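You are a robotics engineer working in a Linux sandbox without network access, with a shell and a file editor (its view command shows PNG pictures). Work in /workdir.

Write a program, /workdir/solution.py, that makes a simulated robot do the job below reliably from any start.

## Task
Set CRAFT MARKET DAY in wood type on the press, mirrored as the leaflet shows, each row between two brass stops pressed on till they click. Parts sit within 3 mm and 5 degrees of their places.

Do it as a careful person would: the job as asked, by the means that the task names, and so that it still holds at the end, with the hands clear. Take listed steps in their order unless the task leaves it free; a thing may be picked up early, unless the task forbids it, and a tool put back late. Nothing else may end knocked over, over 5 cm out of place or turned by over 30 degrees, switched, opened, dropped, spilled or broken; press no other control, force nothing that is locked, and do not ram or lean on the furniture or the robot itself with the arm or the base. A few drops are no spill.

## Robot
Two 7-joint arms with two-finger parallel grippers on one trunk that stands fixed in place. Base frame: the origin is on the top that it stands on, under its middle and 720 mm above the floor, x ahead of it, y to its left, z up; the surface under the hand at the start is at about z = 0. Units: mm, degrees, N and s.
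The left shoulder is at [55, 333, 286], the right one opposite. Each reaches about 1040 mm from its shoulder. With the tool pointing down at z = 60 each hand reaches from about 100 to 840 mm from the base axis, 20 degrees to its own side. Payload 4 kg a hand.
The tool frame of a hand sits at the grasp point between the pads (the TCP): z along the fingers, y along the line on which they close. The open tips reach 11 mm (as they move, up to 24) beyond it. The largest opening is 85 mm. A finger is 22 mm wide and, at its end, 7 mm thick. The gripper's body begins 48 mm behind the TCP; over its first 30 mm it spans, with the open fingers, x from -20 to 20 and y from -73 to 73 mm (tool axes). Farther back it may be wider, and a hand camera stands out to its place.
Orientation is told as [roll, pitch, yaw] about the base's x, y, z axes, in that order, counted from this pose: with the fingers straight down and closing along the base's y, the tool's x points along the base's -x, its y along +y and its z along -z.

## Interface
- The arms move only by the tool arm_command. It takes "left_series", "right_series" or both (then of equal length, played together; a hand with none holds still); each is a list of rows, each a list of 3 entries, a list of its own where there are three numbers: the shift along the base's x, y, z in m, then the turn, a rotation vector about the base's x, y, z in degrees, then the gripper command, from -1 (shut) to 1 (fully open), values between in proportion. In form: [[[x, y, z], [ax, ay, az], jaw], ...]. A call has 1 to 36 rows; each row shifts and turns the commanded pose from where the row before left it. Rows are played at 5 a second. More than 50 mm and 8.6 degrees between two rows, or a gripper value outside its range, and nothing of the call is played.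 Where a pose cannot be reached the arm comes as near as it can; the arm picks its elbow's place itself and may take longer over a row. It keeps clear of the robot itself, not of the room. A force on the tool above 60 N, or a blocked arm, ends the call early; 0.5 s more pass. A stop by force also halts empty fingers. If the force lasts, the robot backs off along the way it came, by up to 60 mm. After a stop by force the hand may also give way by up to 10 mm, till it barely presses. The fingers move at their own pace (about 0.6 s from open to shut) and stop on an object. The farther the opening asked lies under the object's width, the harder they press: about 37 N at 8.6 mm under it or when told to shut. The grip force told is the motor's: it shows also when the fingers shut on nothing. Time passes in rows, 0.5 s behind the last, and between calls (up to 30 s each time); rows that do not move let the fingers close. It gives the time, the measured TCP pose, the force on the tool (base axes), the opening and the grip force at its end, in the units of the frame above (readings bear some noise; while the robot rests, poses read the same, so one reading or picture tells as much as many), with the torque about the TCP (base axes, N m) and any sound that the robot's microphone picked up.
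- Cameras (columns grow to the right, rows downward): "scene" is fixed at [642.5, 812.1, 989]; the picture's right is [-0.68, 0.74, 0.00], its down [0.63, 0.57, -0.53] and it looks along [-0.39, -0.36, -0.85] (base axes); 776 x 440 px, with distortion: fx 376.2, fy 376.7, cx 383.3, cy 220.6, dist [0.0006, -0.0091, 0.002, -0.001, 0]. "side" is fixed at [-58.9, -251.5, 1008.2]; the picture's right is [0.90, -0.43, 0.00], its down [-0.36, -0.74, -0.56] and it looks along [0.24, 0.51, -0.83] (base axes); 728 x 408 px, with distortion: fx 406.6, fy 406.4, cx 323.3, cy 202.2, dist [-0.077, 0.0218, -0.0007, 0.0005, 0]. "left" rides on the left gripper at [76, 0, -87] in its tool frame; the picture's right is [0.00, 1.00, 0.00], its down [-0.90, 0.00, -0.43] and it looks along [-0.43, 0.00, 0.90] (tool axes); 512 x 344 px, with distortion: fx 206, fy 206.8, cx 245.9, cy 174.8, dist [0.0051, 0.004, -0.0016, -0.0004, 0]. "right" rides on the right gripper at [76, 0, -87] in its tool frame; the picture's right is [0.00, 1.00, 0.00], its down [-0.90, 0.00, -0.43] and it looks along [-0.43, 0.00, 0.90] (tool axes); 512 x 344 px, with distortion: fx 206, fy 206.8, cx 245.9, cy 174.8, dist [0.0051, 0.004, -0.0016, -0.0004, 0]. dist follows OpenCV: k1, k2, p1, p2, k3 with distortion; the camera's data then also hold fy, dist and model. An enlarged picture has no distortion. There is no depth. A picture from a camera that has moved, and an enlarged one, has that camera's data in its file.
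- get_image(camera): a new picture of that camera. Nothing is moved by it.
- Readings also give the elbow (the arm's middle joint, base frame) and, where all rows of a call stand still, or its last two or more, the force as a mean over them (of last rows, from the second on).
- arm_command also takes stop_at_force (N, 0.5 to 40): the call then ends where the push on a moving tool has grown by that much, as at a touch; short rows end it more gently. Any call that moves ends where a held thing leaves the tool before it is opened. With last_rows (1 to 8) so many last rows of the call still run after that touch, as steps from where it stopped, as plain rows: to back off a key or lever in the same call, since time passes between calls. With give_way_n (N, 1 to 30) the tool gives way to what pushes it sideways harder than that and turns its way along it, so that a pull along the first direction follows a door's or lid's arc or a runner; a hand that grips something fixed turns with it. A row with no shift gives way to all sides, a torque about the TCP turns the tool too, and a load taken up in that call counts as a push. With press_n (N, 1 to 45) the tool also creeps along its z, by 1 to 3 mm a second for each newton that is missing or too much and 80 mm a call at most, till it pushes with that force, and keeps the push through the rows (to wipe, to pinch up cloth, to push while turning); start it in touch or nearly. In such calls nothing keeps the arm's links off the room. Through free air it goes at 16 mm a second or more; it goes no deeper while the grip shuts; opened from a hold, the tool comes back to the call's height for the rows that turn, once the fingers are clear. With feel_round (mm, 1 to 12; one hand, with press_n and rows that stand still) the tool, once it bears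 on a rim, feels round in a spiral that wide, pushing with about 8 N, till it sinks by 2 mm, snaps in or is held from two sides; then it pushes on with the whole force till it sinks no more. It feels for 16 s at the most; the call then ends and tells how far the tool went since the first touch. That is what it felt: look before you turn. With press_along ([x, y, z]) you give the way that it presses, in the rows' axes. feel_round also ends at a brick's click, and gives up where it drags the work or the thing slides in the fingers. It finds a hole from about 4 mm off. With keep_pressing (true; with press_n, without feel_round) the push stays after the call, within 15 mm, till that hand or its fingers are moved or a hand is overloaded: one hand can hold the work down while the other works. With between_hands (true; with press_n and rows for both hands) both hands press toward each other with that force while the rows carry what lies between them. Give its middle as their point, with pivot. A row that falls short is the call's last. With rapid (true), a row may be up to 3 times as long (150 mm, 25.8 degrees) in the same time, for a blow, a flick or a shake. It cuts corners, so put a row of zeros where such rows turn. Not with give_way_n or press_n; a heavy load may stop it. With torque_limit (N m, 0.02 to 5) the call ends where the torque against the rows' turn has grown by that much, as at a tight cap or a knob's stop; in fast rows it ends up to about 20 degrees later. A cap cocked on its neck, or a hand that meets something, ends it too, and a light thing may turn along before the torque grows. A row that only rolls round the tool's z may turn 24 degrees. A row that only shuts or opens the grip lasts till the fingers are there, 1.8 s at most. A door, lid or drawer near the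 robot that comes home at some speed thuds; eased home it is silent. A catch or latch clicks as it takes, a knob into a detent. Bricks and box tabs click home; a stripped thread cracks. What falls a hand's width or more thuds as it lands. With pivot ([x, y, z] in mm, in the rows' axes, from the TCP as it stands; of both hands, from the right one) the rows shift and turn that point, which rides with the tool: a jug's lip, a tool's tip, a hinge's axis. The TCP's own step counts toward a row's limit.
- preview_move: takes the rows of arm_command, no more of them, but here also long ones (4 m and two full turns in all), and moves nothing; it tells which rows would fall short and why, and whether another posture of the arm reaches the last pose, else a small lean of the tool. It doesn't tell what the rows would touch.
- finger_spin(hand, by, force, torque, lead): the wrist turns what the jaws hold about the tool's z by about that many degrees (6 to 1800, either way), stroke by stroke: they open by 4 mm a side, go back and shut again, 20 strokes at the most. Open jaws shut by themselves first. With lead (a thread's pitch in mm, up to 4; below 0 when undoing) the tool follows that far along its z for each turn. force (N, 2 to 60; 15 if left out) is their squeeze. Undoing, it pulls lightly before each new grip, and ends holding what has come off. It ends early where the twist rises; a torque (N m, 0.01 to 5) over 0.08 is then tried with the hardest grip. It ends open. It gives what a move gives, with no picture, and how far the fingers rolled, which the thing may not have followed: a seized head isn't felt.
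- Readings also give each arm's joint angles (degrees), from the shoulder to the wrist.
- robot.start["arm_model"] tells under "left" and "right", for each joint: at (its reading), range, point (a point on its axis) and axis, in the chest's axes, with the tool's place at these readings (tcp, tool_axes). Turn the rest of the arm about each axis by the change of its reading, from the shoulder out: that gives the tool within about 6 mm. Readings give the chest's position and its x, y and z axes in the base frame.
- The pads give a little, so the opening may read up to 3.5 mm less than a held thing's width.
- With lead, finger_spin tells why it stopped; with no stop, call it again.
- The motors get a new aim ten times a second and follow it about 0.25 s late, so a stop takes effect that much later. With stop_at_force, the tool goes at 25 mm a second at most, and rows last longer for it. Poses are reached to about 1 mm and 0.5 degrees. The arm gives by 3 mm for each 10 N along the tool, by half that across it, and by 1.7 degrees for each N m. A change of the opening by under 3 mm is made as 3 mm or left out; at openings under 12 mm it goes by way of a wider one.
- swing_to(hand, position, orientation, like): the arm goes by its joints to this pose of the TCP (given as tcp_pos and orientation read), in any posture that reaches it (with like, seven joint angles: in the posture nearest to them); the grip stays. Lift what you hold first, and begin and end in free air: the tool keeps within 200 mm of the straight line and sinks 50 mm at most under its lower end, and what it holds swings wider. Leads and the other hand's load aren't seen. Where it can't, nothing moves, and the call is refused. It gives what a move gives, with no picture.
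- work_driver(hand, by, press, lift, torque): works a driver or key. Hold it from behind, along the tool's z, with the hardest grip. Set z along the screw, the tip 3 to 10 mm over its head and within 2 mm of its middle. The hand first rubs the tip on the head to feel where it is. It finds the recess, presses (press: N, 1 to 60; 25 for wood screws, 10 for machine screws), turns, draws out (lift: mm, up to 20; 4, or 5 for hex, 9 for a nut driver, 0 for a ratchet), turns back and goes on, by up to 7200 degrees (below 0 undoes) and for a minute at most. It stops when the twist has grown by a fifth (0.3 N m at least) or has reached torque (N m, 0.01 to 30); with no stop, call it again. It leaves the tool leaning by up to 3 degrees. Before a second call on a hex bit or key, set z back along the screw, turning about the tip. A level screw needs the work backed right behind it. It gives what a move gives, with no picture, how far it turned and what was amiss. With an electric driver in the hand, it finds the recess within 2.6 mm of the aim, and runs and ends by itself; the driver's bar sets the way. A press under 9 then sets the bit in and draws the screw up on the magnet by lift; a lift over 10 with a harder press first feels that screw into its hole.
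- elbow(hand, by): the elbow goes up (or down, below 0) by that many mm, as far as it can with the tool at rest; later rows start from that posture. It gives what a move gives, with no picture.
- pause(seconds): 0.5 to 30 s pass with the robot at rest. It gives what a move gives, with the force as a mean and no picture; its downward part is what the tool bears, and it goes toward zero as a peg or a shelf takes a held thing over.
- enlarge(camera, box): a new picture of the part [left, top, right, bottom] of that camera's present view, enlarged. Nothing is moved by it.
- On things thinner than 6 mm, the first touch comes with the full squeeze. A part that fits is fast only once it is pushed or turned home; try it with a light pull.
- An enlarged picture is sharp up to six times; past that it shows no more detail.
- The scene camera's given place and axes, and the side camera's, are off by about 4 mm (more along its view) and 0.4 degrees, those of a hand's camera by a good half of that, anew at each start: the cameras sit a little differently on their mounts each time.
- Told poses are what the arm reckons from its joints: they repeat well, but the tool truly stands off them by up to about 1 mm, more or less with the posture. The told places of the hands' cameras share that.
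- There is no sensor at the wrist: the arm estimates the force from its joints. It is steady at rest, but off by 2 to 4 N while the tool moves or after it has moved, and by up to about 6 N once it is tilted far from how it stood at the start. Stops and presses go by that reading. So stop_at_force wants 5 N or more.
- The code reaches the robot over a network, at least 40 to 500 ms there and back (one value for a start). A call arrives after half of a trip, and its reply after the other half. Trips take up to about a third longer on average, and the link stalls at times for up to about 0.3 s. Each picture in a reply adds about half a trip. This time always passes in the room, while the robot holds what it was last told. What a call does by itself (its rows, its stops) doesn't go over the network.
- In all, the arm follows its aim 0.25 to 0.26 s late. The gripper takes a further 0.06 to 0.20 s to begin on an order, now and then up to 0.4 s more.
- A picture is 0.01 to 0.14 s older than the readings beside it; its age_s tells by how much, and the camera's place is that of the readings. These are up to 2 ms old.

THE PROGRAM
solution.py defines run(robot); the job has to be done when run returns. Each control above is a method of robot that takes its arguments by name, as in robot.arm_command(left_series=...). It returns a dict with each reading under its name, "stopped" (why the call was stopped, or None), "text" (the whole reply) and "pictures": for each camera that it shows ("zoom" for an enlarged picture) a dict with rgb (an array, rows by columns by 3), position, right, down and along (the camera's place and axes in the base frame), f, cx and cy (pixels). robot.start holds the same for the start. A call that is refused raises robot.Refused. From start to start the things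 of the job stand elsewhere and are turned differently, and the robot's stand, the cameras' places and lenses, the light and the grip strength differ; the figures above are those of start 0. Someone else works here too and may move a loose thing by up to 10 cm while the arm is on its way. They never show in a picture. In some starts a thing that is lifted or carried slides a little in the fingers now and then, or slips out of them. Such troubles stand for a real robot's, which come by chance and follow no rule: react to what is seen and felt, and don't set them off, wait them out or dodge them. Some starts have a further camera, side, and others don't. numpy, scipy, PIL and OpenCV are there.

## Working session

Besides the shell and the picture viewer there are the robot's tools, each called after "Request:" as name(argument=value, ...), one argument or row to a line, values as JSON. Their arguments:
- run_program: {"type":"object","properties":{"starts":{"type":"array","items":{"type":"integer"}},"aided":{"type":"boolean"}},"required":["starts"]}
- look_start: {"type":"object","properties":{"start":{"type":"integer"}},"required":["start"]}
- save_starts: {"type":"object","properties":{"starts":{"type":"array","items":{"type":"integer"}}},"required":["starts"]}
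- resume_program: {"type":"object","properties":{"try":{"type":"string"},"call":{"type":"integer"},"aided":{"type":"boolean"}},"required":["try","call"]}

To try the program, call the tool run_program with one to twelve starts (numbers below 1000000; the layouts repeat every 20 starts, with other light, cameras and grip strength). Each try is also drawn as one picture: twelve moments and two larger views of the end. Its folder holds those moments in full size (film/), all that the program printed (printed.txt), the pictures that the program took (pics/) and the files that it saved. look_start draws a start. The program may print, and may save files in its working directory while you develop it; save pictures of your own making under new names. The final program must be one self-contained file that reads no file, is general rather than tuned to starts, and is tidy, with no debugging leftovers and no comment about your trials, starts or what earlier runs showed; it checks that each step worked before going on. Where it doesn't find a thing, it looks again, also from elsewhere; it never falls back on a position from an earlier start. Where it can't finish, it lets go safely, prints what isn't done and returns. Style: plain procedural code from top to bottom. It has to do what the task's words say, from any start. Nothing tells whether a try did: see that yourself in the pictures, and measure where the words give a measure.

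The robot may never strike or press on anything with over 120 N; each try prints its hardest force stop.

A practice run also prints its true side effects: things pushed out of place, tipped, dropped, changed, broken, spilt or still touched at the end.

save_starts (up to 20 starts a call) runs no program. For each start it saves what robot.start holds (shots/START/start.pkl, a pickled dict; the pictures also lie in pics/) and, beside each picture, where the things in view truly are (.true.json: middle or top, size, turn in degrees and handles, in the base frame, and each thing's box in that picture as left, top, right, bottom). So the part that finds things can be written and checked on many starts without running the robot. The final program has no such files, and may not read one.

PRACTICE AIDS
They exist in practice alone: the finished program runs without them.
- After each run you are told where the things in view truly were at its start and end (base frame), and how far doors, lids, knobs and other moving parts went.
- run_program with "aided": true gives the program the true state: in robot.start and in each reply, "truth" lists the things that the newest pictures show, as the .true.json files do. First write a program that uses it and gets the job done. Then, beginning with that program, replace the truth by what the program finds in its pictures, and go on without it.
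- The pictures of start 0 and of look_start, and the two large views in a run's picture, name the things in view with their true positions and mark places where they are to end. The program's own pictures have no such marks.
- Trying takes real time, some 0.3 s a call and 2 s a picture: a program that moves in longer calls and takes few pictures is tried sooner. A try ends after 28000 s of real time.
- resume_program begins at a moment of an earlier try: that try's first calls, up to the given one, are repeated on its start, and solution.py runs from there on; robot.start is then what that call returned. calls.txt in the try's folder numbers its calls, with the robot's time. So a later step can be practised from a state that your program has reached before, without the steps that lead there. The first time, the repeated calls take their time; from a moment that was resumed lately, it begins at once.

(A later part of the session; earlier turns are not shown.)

```bash
cd /workdir && cat src/s3_find.py src/s4_plan.py
```

```text
# ---------------------------------------------------------------- finding things

def plan_view(pic, pose, xs, ys):
    """The picture laid onto the plane of a pose, and where that plane is in sight."""
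    x, y = np.meshgrid(xs, ys)
    pixels = project(pic, apply(pose, np.stack([x, y, 0 * x], axis=-1)))
    return sample(pic.rgb, pixels), sample(pic.free, pixels, cv2.BORDER_CONSTANT) > 0


def greenness(rgb):
    """Near 1 on the bench's green top, near -1 on everything else."""
    return np.tanh(((rgb[..., 1] - np.maximum(rgb[..., 0], rgb[..., 2])) / (rgb[..., 1] + 10) - 0.06) * 25)


def tones(rgb):
    """Brightness and two colour differences, less their local mean."""
    red, green, blue = cv2.split(np.log(np.float32(rgb) + 12))
    return cv2.merge([0.12 * (red + green + blue), green - (red + blue) / 2, 0.7 * (blue - red)])


def press_sketch():
    sketch = np.full((440, 440, 3), (75, 105, 75), np.uint8)
    steel = (205, 200, 195)
    patches = [(-172, 172, -118, 200, (45, 60, 90)), (-150, 150, -113, 112, (90, 88, 88)),
               (-165, -151, -115, 140, steel), (151, 165, -115, 140, steel),
               (-40, 40, -111, -104, (190, 60, 60)), (-150, 150, 160, 200, (50, 48, 50))]
    for x0, x1, y0, y1, colour in patches + [(-148, 148, int(y) - 4, int(y) + 4, steel) for _, y in ROWS]:
        sketch[220 + y0:220 + y1, 220 + x0:220 + x1] = colour
    return sketch


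def find_press(pics):
    """The press's rough pose, and by what factor it matches better than the next best guess."""
    xs, ys = np.arange(-300, 1050, 2.5), np.arange(-950, 950, 2.5)
    size, plan = (len(xs) // 2, len(ys) // 2), 0
    for pic in pics:
        rgb, seen = plan_view(pic, shift(z=BAR_TOP), xs, ys)
        tone = cv2.resize(tones(rgb), size, interpolation=cv2.INTER_AREA)
        seen = cv2.resize(np.float32(seen), size)
        mean = cv2.GaussianBlur(tone * seen[..., None], (0, 0), 8) / (cv2.GaussianBlur(seen, (0, 0), 8)[..., None] + 1e-3)
        plan = plan + np.clip(tone - mean, -0.3, 0.3) * seen[..., None]
    sketch, matches = press_sketch(), []
    for yaw in range(0, 360, 3):
        turned = cv2.warpAffine(sketch, cv2.getRotationMatrix2D((220, 220), -yaw, 1), (440, 440), borderValue=(75, 105, 75))
        tone = cv2.resize(tones(turned), (88, 88), interpolation=cv2.INTER_AREA)
        tone -= cv2.GaussianBlur(tone, (0, 0), 8)
        _, score, _, (i, j) = cv2.minMaxLoc(cv2.matchTemplate(plan, tone, cv2.TM_CCORR))
        matches.append((score / (tone * tone).sum(), yaw, xs[2 * i] + 219, ys[2 * j] + 219))
    score, yaw, x, y = max(matches)
    rival = max(match[0] for match in matches if abs(wrap(match[1] - yaw)) > 20)
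    return shift(x, y) @ turn(z=yaw), score / max(rival, 1e-6)


def find_leaflet(pics, press):
    """The pose of the middle of the leaflet's foot, and how well the pictures agree with it."""
    greens = [np.float32(greenness(pic.rgb)) * pic.free for pic in pics]
    best = np.array([0.0, 210.0, 0.0])
    for spans, steps, edge in (((720, 132, 24), (16, 12, 4), 14), ((24, 15, 4), (4, 3, 1), 7)):
        foot = np.linspace(-210 + edge, 210 - edge, 11)
        board = np.vstack([corners(foot, (0,), (edge,)), corners(foot[[0, -1]], (0,), (50, 100)),
                           corners(foot[::5], (0,), (150, 280))])
        points = np.vstack([apply(turn(x=-LEAFLET_LEAN), board), corners(foot, (-edge,), (0,)),
                            corners((-210 - edge, 210 + edge), (-edge, 0, edge), (0,))])
        wanted = np.r_[-np.ones(len(board)), np.ones(len(points) - len(board))]
        tries = best + corners(*(np.arange(-span, span + 1, step) for span, step in zip(spans, steps)))
        cos, sin = np.cos(np.radians(tries[:, 2:])), np.sin(np.radians(tries[:, 2:]))
        x, y, z = points.T
        spots = apply(press, np.stack([tries[:, :1] + cos * x - sin * y, tries[:, 1:2] + sin * x + cos * y, z + 0 * cos], axis=-1))
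        votes = np.array([sample(green, project(pic, spots), cv2.BORDER_CONSTANT) for pic, green in zip(pics, greens)])
        # One sight of the bench behind a point outweighs sights of things that stand before it.
        green = np.where(votes > 0, 3 * votes, votes).sum(0) / (np.where(votes > 0, 3, 1) * abs(votes)).sum(0).clip(0.5)
        scores = green @ wanted / len(wanted)
        best = tries[scores.argmax()]
    return press @ shift(*best[:2]) @ turn(z=best[2]), scores.max()


PATCH = np.arange(-37, 38, 2.0)


@functools.lru_cache(maxsize=None)
def letter_patterns():
    """For each letter at each yaw: its label, its wood as a pattern, the pattern's extent, and its block."""
    def filled(outlines, yaw):
        canvas = np.zeros((8 * len(PATCH),) * 2, np.uint8)
        turned = [np.array(outline) @ turn(z=yaw)[:2, :2].T for outline in outlines]
        cv2.fillPoly(canvas, [np.int32(np.round(4 * (outline + 38) - 0.5)) for outline in turned], 255)
        return cv2.resize(canvas, (len(PATCH),) * 2, interpolation=cv2.INTER_AREA).ravel() / np.float32(255)

    labels, patterns, extents, blocks = list(itertools.product(GLYPHS, range(0, 360, 6))), [], [], []
    for kind, yaw in labels:
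        block, extent = (filled([np.array([(1, 1), (-1, 1), (-1, -1), (1, -1)]) * (WIDTH[kind] / 2 + rim, LENGTH / 2 + rim)], yaw)
                         for rim in (0, 2))
        wood = block - filled(GLYPHS[kind], yaw)
        pattern = extent * (wood - wood @ extent / extent.sum())
        patterns.append(pattern / math.sqrt(pattern @ wood))
        extents.append(extent)
        blocks.append(block / block.sum())
    return labels, np.array(patterns).T, np.array(extents).T, np.array(blocks).T


def match_letter(pic, spot, reach=18):
    """The letter that lies face up near a spot (a level pose on what bears it), or None."""
    labels, patterns, extents, blocks = letter_patterns()
    grid = np.arange(PATCH[0] - reach, PATCH[-1] + reach + 1, 2.0)
    rgb, seen = plan_view(pic, spot @ shift(z=TYPE_HEIGHT - 1), np.repeat(grid, 2) + np.tile((-0.5, 0.5), len(grid)),
                          np.repeat(grid, 2) + np.tile((-0.5, 0.5), len(grid)))
    rgb = cv2.resize(rgb * seen[..., None], (len(grid),) * 2, interpolation=cv2.INTER_AREA)
    yellow, warm = (np.lib.stride_tricks.sliding_window_view(image, (len(PATCH),) * 2).reshape(-1, len(PATCH) ** 2)
                    for image in (rgb @ CONTRASTS[YELLOW], np.clip((rgb[..., 0] - rgb[..., 1]) / 8, 0, 1)))
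    variation = yellow ** 2 @ extents - (yellow @ extents) ** 2 / extents.sum(0)
    scores = (yellow @ patterns) / np.sqrt(np.maximum(variation, 0) + 2000) + warm @ blocks - 1
    found = []
    for column in np.argsort(-scores.max(0))[:12]:
        (kind, yaw), index = labels[column], scores[:, column].argmax()
        if scores[index, column] > 0.3 and all(kind != other.kind or abs(wrap(yaw - other.yaw)) > 30 for other in found):
            row, col = divmod(index, reach + 1)
            pose = spot @ shift(2 * col - reach, 2 * row - reach) @ turn(z=yaw)
            pose, share = fit(pic, pose, part_edges(kind), (3, 3, 1, 0.3, 0.3, 4), [(0, 3, 1), (1, 3, 1), (5, 4, 2)])
            found.append(Record(kind=kind, yaw=yaw, pose=pose, share=share, score=scores[index, column] + share))
    best = max(found, key=lambda part: part.score, default=None)
    return best if best and best.share > 0.55 and best.score > 1.2 else None


def match_stop(pic, spot, reach=8):
    """The stop that stands near a spot, or None."""
    pose, share = fit(pic, spot, part_edges(STOP), (4, 4, 1, 0.3, 0.3, 0.01), [(0, reach, 1), (1, reach, 1)])
    top = sample(pic.rgb, project(pic, apply(pose, ring(6, STOP_HEIGHT)))[None])[0]
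    even = np.ptp(top.mean(1)) < 0.7 * top.mean() and greenness(top).mean() < -0.3
    return Record(kind=STOP, pose=pose, share=share, score=2 * share) if share > 0.6 and even else None


def share_in_sight(pic, part):
    outline = silhouette(pic, part.pose, body_of(part.kind), WARM)
    points = np.linspace(outline[:, :3], outline[:, 3:6], 4, endpoint=False)
    return sample(pic.free, project(pic, apply(part.pose, points)), cv2.BORDER_CONSTANT).mean()


def find_parts(pic, bench):
    """The parts that lie on the bench in a picture, and the spots where something else lies."""
    xs, ys = np.arange(-700, 701, 2.0), np.arange(-350, 461, 2.0)
    rgb, seen = plan_view(pic, bench @ shift(z=15), xs, ys)
    something = cv2.morphologyEx(np.uint8(seen & (greenness(rgb) < 0)), cv2.MORPH_CLOSE, np.ones((2, 2)))
    depth = 2 * cv2.GaussianBlur(cv2.distanceTransform(something, cv2.DIST_L2, 5), (0, 0), 1.5)
    rows, cols = np.nonzero((depth == cv2.dilate(depth, np.ones((13, 13)))) & (depth > 4) & (depth < 36))
    parts, others = [], []
    for row, col in sorted(zip(rows, cols), key=lambda cell: -depth[cell]):
        spot = bench @ shift(xs[col], ys[row])
        round_it = sample(pic.rgb, project(pic, apply(spot, ring(55, 10)))[None])
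        if any(distance(part_solid(part), spot[:3, 3]) < 8 for part in parts) or np.mean(greenness(round_it) > 0) < 0.2:
            continue
        part = match_stop(pic, spot) if depth[row, col] < 12 else None
        part = part or (match_letter(pic, spot) if depth[row, col] > 8 else None)
        if part and share_in_sight(pic, part) > 0.8 and all(norm((part.pose - other.pose)[:2, 3]) > 18 for other in parts):
            parts.append(part)
        else:
            others.append(spot)
    return parts, others


# ---------------------------------------------------------------- keeping clear

ROOMY = 10.0


def solid(pose, xs, ys, zs, radius=0.0):
    """A box whose upright edges are padded by a radius."""
    spans = np.array([xs, ys, zs], float)
    return Record(into=inv(pose @ shift(*spans.mean(1))), half=(spans[:, 1] - spans[:, 0]) / 2, radius=radius)


def rod(a, b, radius, beyond=0.0):
    along = np.subtract(b, a)
    axis = np.cross((0, 0, 1), along)
    angle = math.degrees(math.atan2(norm(axis), along[2]))
    pose = shift(*a) @ turn(*(axis * angle / (norm(axis) + 1e-9)))
    return solid(pose, (0, 0), (0, 0), (-beyond, norm(along) + beyond), radius)


def part_solid(part):
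    if part.kind == STOP:
        return solid(part.pose, (0, 0), (0, 0), (0, STOP_HEIGHT), 10)
    half = WIDTH[part.kind] / 2
    return solid(part.pose, (-half, half), (-LENGTH / 2, LENGTH / 2), (0, TYPE_HEIGHT))


def walls(job):
    return [solid(job.press, (-2000, 2000), (480, 900), (0, 2000)),
            solid(job.press, (-2000, -950), (-2000, 500), (0, 2000))]


def fixtures(job):
    """The bench, the press, the leaflet, the wall with its shelf, and the robot's fixed parts."""
    press, base = job.press, np.eye(4)
    things = [solid(base, (-3000, 3000), (-3000, 3000), (-500, 0)),
              solid(press, (-172, 172), (-118, 215), (0, BED)),
              solid(press, (-180, 180), (130, 210), (0, 104)),
              solid(press, (-172, 172), (158, 186), (0, 146)),
              solid(press, (-800, 800), (305, 500), (772, 1100)),
              solid(press, (380, 1000), (300, 500), (0, 75)),
              solid(base, (0, 0), (0, 0), (0, 48), 58),
              solid(base, (0, 0), (0, 0), (0, 100), 36),
              solid(base, (-85, 50), (-10, 10), (82, 122), 32),
              rod((0, 0, 110), (-200, 0, 900), 32)] + walls(job)
    for side in (-1, 1):
        things.append(solid(press @ shift(160 * side), (-11, 11), (-118, 215), (0, 31)))
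        things.append(solid(press @ shift(540 * side), (-15, 15), (420, 500), (650, 780)))
        things += [solid(press @ shift(181 * side, y), (-12, 12), (-13, 13), (0, 14)) for y in (-98, 190)]
    things += [solid(press, (-148, 148), (y - 4, y + 4), (0, BAR_TOP)) for _, y in ROWS]
    things += [solid(press, (x, x), (y, y), (0, PIN_TOP), 3) for x, y in PINS]
    for x, y, _ in job.shoulder.values():
        things += [solid(base, (x, x), (y, y), (0, 345), 56), solid(base, (x - 66, x), (y - 32, y + 32), (0, 150))]
    if job.leaflet is None:
        return things + [solid(press, (-800, -100), (100, 500), (0, 275))]
    return things + [solid(job.leaflet @ turn(x=-LEAFLET_LEAN), (-225, 225), (-8, 20), (-10, 310)),
                     solid(job.leaflet, (-225, 225), (65, 200), (0, 150))]


def arm_solids(job, hand, tool):
    arm = posture(job, hand, tool[None])
    joints = [job.shoulder[hand], arm.elbow[0], arm.wrist[0], tool[:3, 3]]
    return [rod(a, b, radius, 45) for a, b, radius in zip(joints, joints[1:], (70, 70, 95))]


def obstacles(job, hand, without=None, parked=False):
    """All that this hand has to keep clear of; the other arm is where it stands now, or parked."""
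    other = other_hand(hand)
    tool = job.home[other] if parked else tool_now(job, other)
    parts = [part for part in job.loose + job.placed if part is not without]
    return fixtures(job) + arm_solids(job, other, tool) + [part_solid(part) for part in parts]


def distance(thing, points):
    x, y, z = np.moveaxis(abs(apply(thing.into, points)) - thing.half, -1, 0)
    flat = np.hypot(np.maximum(x, 0), np.maximum(y, 0)) + np.minimum(np.maximum(x, y), 0) - thing.radius
    return np.hypot(np.maximum(flat, 0), np.maximum(z, 0)) + np.minimum(np.maximum(flat, z), 0)


def posture(job, hand, tools):
    """How the arm stands for each tool pose with its elbow up, and how far that is from its limits."""
    shoulder = job.shoulder[hand]
    wrist = tools[:, :3, 3] - HAND_LENGTH * tools[:, :3, 2]
    x, y, z = (wrist - shoulder).T
    span, bearing = np.sqrt(x * x + y * y + z * z), np.arctan2(y, x)
    rise = np.arctan2(z, np.hypot(x, y)) + np.arccos(
        np.clip((UPPER_ARM ** 2 + span ** 2 - FOREARM ** 2) / (2 * UPPER_ARM * span), -1, 1))
    elbow = shoulder + UPPER_ARM * np.c_[np.cos(rise) * np.cos(bearing), np.cos(rise) * np.sin(bearing), np.sin(rise)]
    forearm = (wrist - elbow) / norm(wrist - elbow, axis=1, keepdims=True)
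    across = np.c_[np.sin(bearing), -np.cos(bearing), 0 * bearing]
    m = np.stack([np.cross(across, forearm), across, forearm], axis=1) @ tools[:, :3, :3]
    twist = np.degrees(np.arctan2(m[:, 1, 0] - m[:, 0, 1], m[:, 0, 0] + m[:, 1, 1]))
    bend = np.degrees(np.arccos(np.clip(m[:, 2, 2], -1, 1)))
    roll = wrap(2 * np.degrees(np.arctan2(m[:, 1, 2], m[:, 0, 2]))) / 2 * np.minimum(bend / 25, 1)
    stretch = np.min([span - SHORTEST, LONGEST - span, 4 * (114 - bend), 4 * (86 - np.degrees(rise)),
                      4 * (168 - abs(np.degrees(bearing)))], axis=0)
    return Record(wrist=wrist, elbow=elbow, bearing=np.degrees(bearing), twist=twist, stretch=stretch,
                  winding=np.minimum(178 - abs(twist), 205 - abs(twist - roll)))


def clearance(job, hand, tools, shape, things):
    """For each tool pose the least gap between the hand or its arm and the things, up to ROOMY."""
    gap = np.full(len(tools), ROOMY)
    for group in shape:
        middle = (group[:, :3].min(0) + group[:, :3].max(0)) / 2
        size = (norm(group[:, :3] - middle, axis=1) + group[:, 3]).max()
        middles = tools[:, :3, :3] @ middle + tools[:, :3, 3]
        for thing in things:
            near = np.flatnonzero((distance(thing, middles) - size < gap) & (gap > -6))
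            if len(near):
                points = group[:, :3] @ tools[near, :3, :3].transpose(0, 2, 1) + tools[near, None, :3, 3]
                gap[near] = np.minimum(gap[near], (distance(thing, points) - group[:, 3]).min(1))
    arm = posture(job, hand, tools)
    links = np.concatenate([np.linspace(arm.wrist, arm.elbow, 6), np.linspace(arm.elbow, job.shoulder[hand], 7)[1:4]])
    for thing in things:
        if thing.half[2] > 60:
            gap = np.minimum(gap, distance(thing, links).min(0) - 52)
    return gap


def strain(job, hand, tools, shape, things, heights=(0,)):
    """How awkward each tool pose is, also when raised by these heights; infinite where it won't do."""
    cost = np.zeros(len(tools))
    for height in heights:
        arm = posture(job, hand, shift(z=height) @ tools)
        here = 2 * np.maximum(1 - arm.stretch / 45, 0) ** 2 + 2 * np.maximum(1 - arm.winding / 45, 0) ** 2
        cost = np.maximum(cost, np.where((arm.stretch > 4) & (arm.winding > 2), here, np.inf))
    gap = np.full(len(tools), ROOMY)
    for height in heights:
        left = np.flatnonzero(np.isfinite(cost) & (gap > 1))
        gap[left] = np.minimum(gap[left], clearance(job, hand, shift(z=height) @ tools[left], shape, things))
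    return np.where(gap > 1, cost + 4 * np.maximum(1 - gap / 5, 0) ** 2, np.inf)


# ---------------------------------------------------------------- ways for a hand

def tools_from(coords):
    """Tool poses from rows of x, y, z, yaw, tilt and roll."""
    coords = np.reshape(coords, (-1, 6))
    tools = np.tile(np.eye(4), (len(coords), 1, 1))
    tools[:, :3, :3] = Rotation.from_euler("ZYX", coords[:, 3:], degrees=True).as_matrix()
    tools[:, :3, 3] = coords[:, :3]
    return tools @ DOWN


def coords_of(tool):
    return np.r_[tool[:3, 3], Rotation.from_matrix((tool @ DOWN)[:3, :3]).as_euler("ZYX", degrees=True)]


def steps_along(waypoints, length, angle):
    coords = [waypoints[:1]]
    for a, b in zip(waypoints, waypoints[1:]):
        count = math.ceil(max(norm(b[:3] - a[:3]) / length, norm(b[3:] - a[3:]) / angle, 1e-6))
        coords.append(np.linspace(a, b, count + 1)[1:])
    return tools_from(np.vstack(coords))


def routes(job, hand, start, goal, shape, things, climb, twist_now=None):
    """Yields clear ways from one tool pose to another as waypoints, the shortest first."""
    ends = np.array([start, goal])
    a, b, arm = coords_of(start), coords_of(goal), posture(job, hand, ends)
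    twist = arm.twist[0] if twist_now is None else twist_now + wrap(arm.twist[0] - twist_now)
    spin = (twist - arm.twist[1]) + (arm.bearing[1] - arm.bearing[0])
    b[3] = a[3] + spin + wrap(b[3] - a[3] - spin)
    end_gaps = clearance(job, hand, ends, shape, things) - 0.5
    shoulder = job.shoulder[hand][:2]
    radii = norm(arm.wrist[:, :2] - shoulder, axis=1)
    chance = np.random.default_rng(1)
    ways = [np.array([a, b])]
    for count in (1, 1, 1, 2, 2, 2, 3, 4) * 80:
        shares = np.sort(chance.uniform(0, 1, (count, 3)), axis=0)[:, [0, 0, 0, 1, 2, 2]]
        vias = a + shares * (b - a)
        if count > 2:
            # These ways lead the wrist round the arm's own base.
            shares = np.linspace(0, 1, count + 2)[1:-1]
            vias = a + shares[:, None] * (b - a)
            bearing = np.radians(np.interp(shares, (0, 1), arm.bearing))
            radius = np.interp(shares, (0, 1), radii) + chance.uniform(-20, 100)
            vias[:, :2] = (shoulder + radius[:, None] * np.c_[np.cos(bearing), np.sin(bearing)]
                           + HAND_LENGTH * tools_from(vias)[:, :2, 2])
        scatter = np.array([150, 150, 0, 35, 15 if climb > 50 else 0, 0]) / max(count - 1, 1)
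        vias += chance.uniform(0.1, 1) * chance.normal(size=(count, 6)) * scatter
        vias[:, 2] += climb * chance.uniform(0, 1) ** 2
        ways.append(np.vstack([a, vias, b]))
    ways.sort(key=lambda way: norm(np.diff(way, axis=0) * (1, 1, 1.5, 1.5, 1.5, 1.5), axis=1).sum())
    for way in ways:
        tools = steps_along(way, 14, 4)
        along = posture(job, hand, tools)
        twists = np.unwrap(along.twist, period=360) + (twist - along.twist[0])
        if along.stretch.min() < min(arm.stretch.min() - 1, 12) or abs(twists).max() > max(178, abs(twist) + 2):
            continue
        if along.winding.min() < min(arm.winding.min() - 8, 0) and abs(twist) < 170:
            continue
        count = np.arange(len(tools))
        needed = np.minimum(np.minimum(end_gaps[0] + 1.2 * count, end_gaps[1] + 1.2 * count[::-1]), 8)
        if all((clearance(job, hand, tools[part], shape, things) >= needed[part]).all()
               for part in (slice(2, None, 5), slice(None))):
            yield way


def home_of(job, hand):
    """A place where the arm waits, high up and away from the press."""
    x, y, _ = job.shoulder[hand]
    bearings = np.arange(-140, 141, 10)
    tools = tools_from([(x + radius * math.cos(math.radians(b)), y + radius * math.sin(math.radians(b)), z, b + 180, 0, 0)
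                        for radius, z in ((330, 170), (360, 230), (430, 310)) for b in bearings])
    wide = [group + (0, 0, 0, 25) for group in hand_shape(85)]
    cost = strain(job, hand, tools, wide, fixtures(job))
    outward = np.sign(y) * (tools[:, 1, 3] - y)
    from_press = norm(tools[:, :2, 3] - job.press[:2, 3], axis=1)
    return tools[np.argmin(100 * cost - np.minimum(outward, 160) - np.minimum(from_press, 380) - 0.3 * tools[:, 0, 3])]


def viewpoints(job, hand, target, distance_off, parked=True):
    """Tool poses from which the hand's camera sees the target ahead of the fingers, and their strain."""
    tools = tools_from([(0, 0, 0, yaw, tilt, 0) for yaw in range(0, 360, 15) for tilt in (0, 10, 20, 30, 40, 50)])
    sight = CAMERA @ turn(x=10) @ shift(z=distance_off)
    tools[:, :3, 3] = target - (tools @ sight)[:, :3, 3]
    slant = np.degrees(np.arccos(np.clip(-(tools @ sight)[:, 2, 2], -1, 1)))
    wide = [group + (0, 0, 0, 15) for group in hand_shape(85)]
    return tools, strain(job, hand, tools, wide, obstacles(job, hand, parked=parked)) + (slant / 30) ** 2


def other_hand(hand):
    return HANDS[1 - HANDS.index(hand)]


def tool_now(job, hand):
    turned = np.eye(4)
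    turned[:3, :3] = Rotation.from_euler("xyz", job.now[hand + "_orientation"], degrees=True).as_matrix()
    return shift(*job.now[hand + "_tcp_pos"]) @ turned @ DOWN
```

```bash
cd /workdir && cat src/s5_move.py src/s6_prep.py dev/hooks.py dev/x1.py dev/lib.py dev/f8.py
```

```text
# ---------------------------------------------------------------- moving and looking

def rows_through(job, hand, tools):
    jaw = float(np.clip(job.opening[hand] / 42.5 - 1, -1, 1))
    return [[((b[:3, 3] - a[:3, 3]) / 1000).tolist(), six_of(b @ inv(a))[3:].tolist(), jaw]
            for a, b in zip(tools, tools[1:])]


def can_follow(job, hand, waypoints):
    """Asks the robot whether its arm gets through these waypoints."""
    reply = job.robot.preview_move(**{hand + "_series": rows_through(job, hand, steps_along(waypoints, 400, 60))})
    return "fall short" not in reply["text"]


def play(job, hand, rows, **options):
    """Plays rows till they end or something stops them; tells whether they ran to their end."""
    for first in range(0, len(rows), 36):
        job.now = job.robot.arm_command(**{hand + "_series": rows[first:first + 36]}, **options)
        if job.now["stopped"]:
            return False
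    return True


def move(job, hand, goal, step=45.0, **options):
    """A straight move to a tool pose nearby."""
    a, b = coords_of(tool_now(job, hand)), coords_of(goal)
    b[3] = a[3] + wrap(b[3] - a[3])
    return play(job, hand, rows_through(job, hand, steps_along(np.array([a, b]), step, 8)), **options)


def set_opening(job, hand, opening):
    job.opening[hand] = opening
    play(job, hand, rows_through(job, hand, [np.eye(4)] * 2))


def opening_now(job, hand):
    return float(job.now[hand + "_gripper_width"])


def twist_now(job, hand):
    angles = job.now[hand + "_joint angles"]
    return (angles[4] + angles[6]) * job.twist_sign[hand]


def raise_elbow(job, hand, allowed):
    """The elbow wanders off during long moves, while the ways are planned with it upright."""
    upright = posture(job, hand, tool_now(job, hand)[None])
    if norm(upright.elbow[0] - job.now[hand + "_elbow"]) > allowed and upright.winding[0] > 25:
        job.now = job.robot.elbow(hand=hand, by=float(upright.elbow[0, 2] - job.now[hand + "_elbow"][2] + 30))


def follow(job, hand, way):
    """Goes along a way, in short stages where the elbow has little room; False if it does not arrive."""
    tools = steps_along(way, 45, 8)
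    room = min(distance(thing, posture(job, hand, tools).elbow).min() for thing in walls(job)) - 55
    stage = 36 if room > 250 else 4 if room < 150 else 8
    for first in range(0, len(tools) - 1, stage):
        if not play(job, hand, rows_through(job, hand, tools[first:first + stage + 1])):
            return False
        if norm(six_of(inv(tools[:first + stage + 1][-1]) @ tool_now(job, hand))) > 8:
            return False
        raise_elbow(job, hand, min(room / 3, 110))
    return True


def travel(job, hand, goal, shape=None, things=None, climb=250.0):
    """Takes the hand to a tool pose by a clear way; False if there is none."""
    shape = shape or hand_shape(round(max(opening_now(job, hand), job.opening[hand])))
    things = things or obstacles(job, hand)
    found = routes(job, hand, tool_now(job, hand), goal, shape, things, climb, twist_now(job, hand))
    for way in itertools.islice(found, 0, 30, 6):
        if can_follow(job, hand, way):
            return follow(job, hand, way)
    return False


def look(job, hand, target=None, zoom=1.0):
    """A picture from a hand's camera, enlarged round the target, with the fingers marked as in the way."""
    lens = job.lens[hand]
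    size = np.array(lens.rgb.shape[1::-1], float)
    lens.pose = tool_now(job, hand) @ CAMERA
    middle = size / 2 if target is None else project(lens, target)
    middle = np.clip(middle, size / zoom / 2, size - size / zoom / 2)
    box = np.round(np.r_[middle - size / zoom / 2, middle + size / zoom / 2]).astype(int)
    shot = job.robot.enlarge(camera=hand, box=box.tolist())["pictures"]["zoom"]
    pic = picture_from(shot, job.mount[hand], job.balance[hand])
    pic.tool = pic.told @ inv(CAMERA)
    # Moves are commanded in the arm's own reckoning, which differs a little from the camera's.
    pic.to_arm = tool_now(job, hand) @ inv(pic.tool)
    return cover(pic, [apply(pic.tool, block) for block in gripper_blocks(opening_now(job, hand))])


# ---------------------------------------------------------------- getting to know the scene

def new_job(robot):
    start = robot.start
    job = Record(robot=robot, now=start, press=None, leaflet=None, loose=[], placed=[], views=[],
                 lens={}, mount={}, balance={}, opening={}, shoulder={}, twist_sign={}, base_sign={}, home={})
    chest = np.eye(4)
    chest[:3] = np.c_[np.transpose(start["chest axes"]), start["chest position"]]
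    for hand in HANDS:
        model = start["arm_model"][hand]
        job.shoulder[hand] = apply(chest, (*model["point"][0][:2], model["point"][1][2]))
        job.twist_sign[hand] = np.sign(np.dot(model["axis"][6], model["tool_axes"][2]))
        job.base_sign[hand] = np.sign(model["axis"][0][2])
        job.lens[hand] = picture_from(start["pictures"][hand])
        job.mount[hand], job.balance[hand], job.opening[hand] = np.eye(4), np.ones(3), 85.0
    for name, shot in start["pictures"].items():
        pic = picture_from(shot)
        if name in HANDS:
            pic = cover(pic, [apply(tool_now(job, name), block) for block in gripper_blocks(85)], 4)
        job.views.append(pic)
    return job


def park(job, hand):
    """Takes an empty hand to its waiting place, by the joints if its posture allows no other way."""
    home = job.home[hand]
    if norm(six_of(inv(home) @ tool_now(job, hand))) < 6 or travel(job, hand, home):
        return
    here = tool_now(job, hand)
    for height in (380, 340, 300):
        if here[2, 3] > height - 10 or travel(job, hand, shift(z=height - here[2, 3]) @ here):
            break
    else:
        raise Trouble(f"the {hand} hand finds no way up")
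    bearing = posture(job, hand, home[None]).bearing[0]
    job.now = job.robot.swing_to(hand=hand, position=(home[:3, 3] + (0, 0, 60)).tolist(),
                                 orientation=[0.0, 0.0, float(coords_of(home)[3])],
                                 like=[float(bearing * job.base_sign[hand]), 0, 0, 105, 0, 75, 0])
    move(job, hand, home)


def reach(job, hand, goal):
    """Takes an empty hand to a tool pose, with the other arm out of the way."""
    park(job, other_hand(hand))
    if travel(job, hand, goal):
        return True
    park(job, hand)
    return travel(job, hand, goal)


def view(job, hand, target, distance_off, zoom, unlike=()):
    """A picture of a place from above, taken with another yaw than those named; None if out of reach."""
    tools, cost = viewpoints(job, hand, target, distance_off)
    yaws = np.array([coords_of(tool)[3] for tool in tools])
    cost += 0.2 * abs(wrap(yaws - coords_of(tool_now(job, hand))[3])) / 90
    for yaw in unlike:
        cost += 4 * np.maximum(1 - abs(wrap(yaws - yaw)) / 75, 0)
    for index in np.argsort(cost)[:9:3]:
        if np.isfinite(cost[index]) and reach(job, hand, tools[index]):
            return look(job, hand, target, zoom)
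    return None


def solve_mounts(job, sightings):
    """The press's pose and the cameras' true places on the hands, from sightings of the press."""
    def unpack(values):
        mounts = {hand: nudge(values[3 + 6 * k:9 + 6 * k]) for k, hand in enumerate(HANDS)}
        return job.press @ shift(*values[:2]) @ turn(z=values[2]), mounts

    def misfit(values):
        press, mounts = unpack(values)
        errors = [six_of(inv(press) @ told @ mounts[hand] @ seen) / (0.5, 0.5, 0.5, 0.3, 0.3, 0.1)
                  for hand, told, seen in sightings]
        return np.concatenate(errors + [values[3:] / np.tile((1.5, 1.5, 3, 0.3, 0.3, 0.3), 2)])

    job.press, job.mount = unpack(least_squares(misfit, np.zeros(15), loss="soft_l1").x)


def calibrate(job):
    """Each hand looks at the press from three sides."""
    pics, sightings = [], []
    for hand in HANDS:
        yaws = []
        for _ in range(5):
            pic = view(job, hand, apply(job.press, (0, 0, BAR_TOP)), 250, 1.5, yaws)
            if pic is None:
                break
            yaws.append(coords_of(pic.tool)[3])
            pose, share = fit(pic, job.press, press_edges, (10, 10, 4, 0.3, 0.3, 3),
                              [(0, 20, 2), (1, 20, 2), (2, 6, 3), (5, 4, 1)])
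            if share > 0.5:
                pics.append((hand, pic))
                sightings.append((hand, pic.told, inv(pic.pose) @ pose))
                solve_mounts(job, sightings)
            if sum(h == hand for h, _ in pics) == 3:
                break
    if not pics:
        raise Trouble("the press is not where it seemed to be")
    for k, (hand, pic) in enumerate(pics):
        pic.pose = pic.told @ job.mount[hand]
        pose, _ = fit(pic, job.press, press_edges, (2, 2, 2, 0.2, 0.2, 0.5))
        sightings[k] = (hand, pic.told, inv(pic.pose) @ pose)
        rgb, seen = plan_view(pic, pose @ shift(z=BED), np.arange(-130, 131, 5), np.array([-50, -36, -22, 22, 36, 50]))
        grey = np.median(rgb[seen], axis=0)
        job.balance[hand] = job.balance[hand] * (grey.mean() / grey) ** (1 / sum(h == hand for h, _ in pics))
    solve_mounts(job, sightings)


import pickle as _pk, time as _tm, traceback as _tb
np.set_printoptions(precision=2,suppress=True,linewidth=200)
_LOG=open('log.txt','a',buffering=1);_PICS=[];_J=[None];_T0=_tm.time()
def log(*a):
    j=_J[0];print(f"[{j.now['clock'] if j else 0:6.1f} {_tm.time()-_T0:4.0f} p{len(_PICS)}]",*a,file=_LOG)
def _wrap(name,after):
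    f=globals()[name]
    def g(*a,**k):
        r=f(*a,**k);after(r,*a,**k);return r
    globals()[name]=g
_LAST=[None]
def _newjob(r,robot):
    _J[0]=r;e=robot.enlarge
    def enlarge(**k): _LAST[0]=e(**k);return _LAST[0]
    robot.enlarge=enlarge;el=robot.elbow
    def elbow(**k):
        h=k['hand'];a=r.now;b=el(**k);log('  elbow',k,a[h+'_elbow'],b[h+'_elbow'],posture(r,h,tool_now(r,h)[None]).elbow[0].round(),round(b['clock']-a['clock'],1),b['stopped'],np.array(b[h+'_tcp_pos'])-a[h+'_tcp_pos']);return b
    robot.elbow=elbow
_wrap('new_job',_newjob)
def _look(r,job,hand,*a,**k):
    _PICS.append(dict(shot=_LAST[0]['pictures']['zoom'],hand=hand,mount=job.mount[hand].copy(),balance=job.balance[hand].copy(),opening=opening_now(job,hand),press=job.press.copy(),truth=_LAST[0].get('truth'),
        placed=[(p.kind,p.pose.copy()) for p in job.placed],loose=[(p.kind,p.pose.copy()) for p in job.loose],fits=[]))
_wrap('look',_look)
def _play(r,job,hand,rows,**k):
    n=job.now
    if not r or 'Sound' in n['text'] or 'sound' in n['text'] or 'short' in n['text']: log('  play',hand,k,n['stopped'],coords_of(tool_now(job,hand)),n[hand+'_ft_force'],[l for l in n['text'].split('\n') if 'ound' in l or 'short' in l][:3])
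_wrap('play',_play)
def _travel(r,job,hand,goal,*a,**k): log(' travel',hand,coords_of(goal).round(),r,job.now[hand+'_joint angles'])
_wrap('travel',_travel)
def can_follow(job,hand,waypoints):
    reply=job.robot.preview_move(**{hand+"_series":rows_through(job,hand,steps_along(waypoints,400,60))})
    ok="fall short" not in reply["text"]
    if not ok: log('  preview',hand,waypoints.round().astype(int).tolist(),reply['text'][:230])
    return ok
def _save(): _pk.dump(_PICS,open('pics.pkl','wb'))
def run(robot):
    try:
        job=new_job(robot)
        job.press,r=find_press(job.views);job.leaflet,q=find_leaflet(job.views,job.press)
        for hand in HANDS: job.home[hand]=home_of(job,hand)
        log('press',six_of(job.press),r,q,[coords_of(h) for h in job.home.values()])
        _wrap('fit',lambda r,*a,**k:log('  fit',six_of(inv(job.press)@r[0]),round(r[1],2)))
        calibrate(job)
        log('cal',six_of(job.press),[six_of(m) for m in job.mount.values()],job.balance)
        for x,y in ((330,110),(330,-120),(0,-200),(-340,-120),(-340,70)):
            t=apply(job.press,(x,y,20))
            hand=min(HANDS,key=lambda h:viewpoints(job,h,t,320)[1].min()+norm(t-job.shoulder[h])/400)
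            log('survey',x,y,hand,view(job,hand,t,320,1.3) is not None)
    except Exception: log(_tb.format_exc())
    _save()
import sys,pickle,glob,time,json
sys.path.insert(0,'/workdir/dev')
from show import sheet
for f in sorted(glob.glob('/workdir/src/s*.py')): exec(compile(open(f).read(),f,'exec'))
np.set_printoptions(precision=2,suppress=True,linewidth=170)
L=lambda r:pickle.load(open(glob.glob(f'/workdir/runs/{r}*/pics.pkl')[0],'rb'))
CAM0=np.eye(4);CAM0[:3,:3]=np.array([[0,1,0],[-0.9033,0,-0.429],[-0.429,0,0.9033]]).T;CAM0[:3,3]=76,0,-87
def draw(pic,items,k=1,mask=True):
    im=np.clip(pic.rgb,0,255).astype(np.uint8)
    if mask: im[pic.free==0]=im[pic.free==0]//2+np.uint8([60,0,60])
    im=cv2.resize(im,None,fx=k,fy=k,interpolation=cv2.INTER_CUBIC)
    for pose,e,col in items:
        uv=(project(pic,apply(pose,e[:,:6].reshape(-1,2,3)))+.5)*k-.5
        for a,b in uv:
            if abs(a).max()<9000 and abs(b).max()<9000: cv2.line(im,tuple(np.int32(a*8)),tuple(np.int32(b*8)),col,1,cv2.LINE_AA,3)
    return im
def R(run,start): return pickle.load(open(glob.glob(f'/workdir/runs/{run}_start{start}/pics.pkl')[0],'rb'))
def pic_of(r,mask=True):
    p=picture_from(r['shot'],r['mount'],r['balance']);p.tool=p.told@inv(CAMERA)
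    return cover(p,[apply(p.tool,b) for b in gripper_blocks(r['opening'])]) if mask else p
exec(open('/workdir/dev/lib.py').read())
import sys
def truth(s):
    return [(t['name'][-1].upper() if 'letter' in t['name'] else STOP,np.array(t['centre']),t['yaw']) for t in json.load(open(glob.glob(f'/workdir/shots/{s%20}/pics/*scene*.true.json')[0]))['things']]
if __name__=='__main__':
  ims=[]
  for s in (20,21,26,29,33,36):
    P=R('012',s);T=truth(s);seen=set();stops=[];print('start',s)
    for i in range(6,11):
        pic=pic_of(P[i]);press=P[i]['press']
        pic=cover(pic,[apply(press,corners((-192,192),(-120,215),(0,30))),apply(press,corners((-180,180),(130,210),(0,140)))],0)
        t=time.time();parts,oth=find_parts(pic,press);line=''
        for p in parts:
            k=min(range(16),key=lambda k:norm(T[k][1][:2]-p.pose[:2,3]));d=norm(T[k][1][:2]-p.pose[:2,3])
            if p.kind==STOP and d>10: line+=f' s({p.share:.2f})';stops.append(p.pose[:2,3]);continue
            if p.kind==STOP: stops.append(p.pose[:2,3])
            a=0 if p.kind==STOP else wrap(yaw_of(p.pose)-T[k][2]);bad=T[k][0]!=p.kind or d>3 or abs(a)>3
            line+=f" {'BAD!' if bad else ''}{p.kind[0]}({p.share:.2f},{p.score-p.share:.2f},{d:.1f})";seen.add(k)
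        print(i,round(time.time()-t,1),line,'others',len(oth))
        if s in(36,20) and i!=8: ims.append(draw(pic,[(p.pose,part_edges(p.kind)(pic,p.pose),(0,0,255)) for p in parts]+[(o,edges_round(ring(5,15,6),0),(255,0,0)) for o in oth]))
    u=[];[u.append(x) for x in stops if all(norm(x-y)>10 for y in u)]
    print(' missing',[T[k][0] for k in range(14) if k not in seen],'stops',len(u))
  sheet(ims,3,'/workdir/dev/a.png')
```

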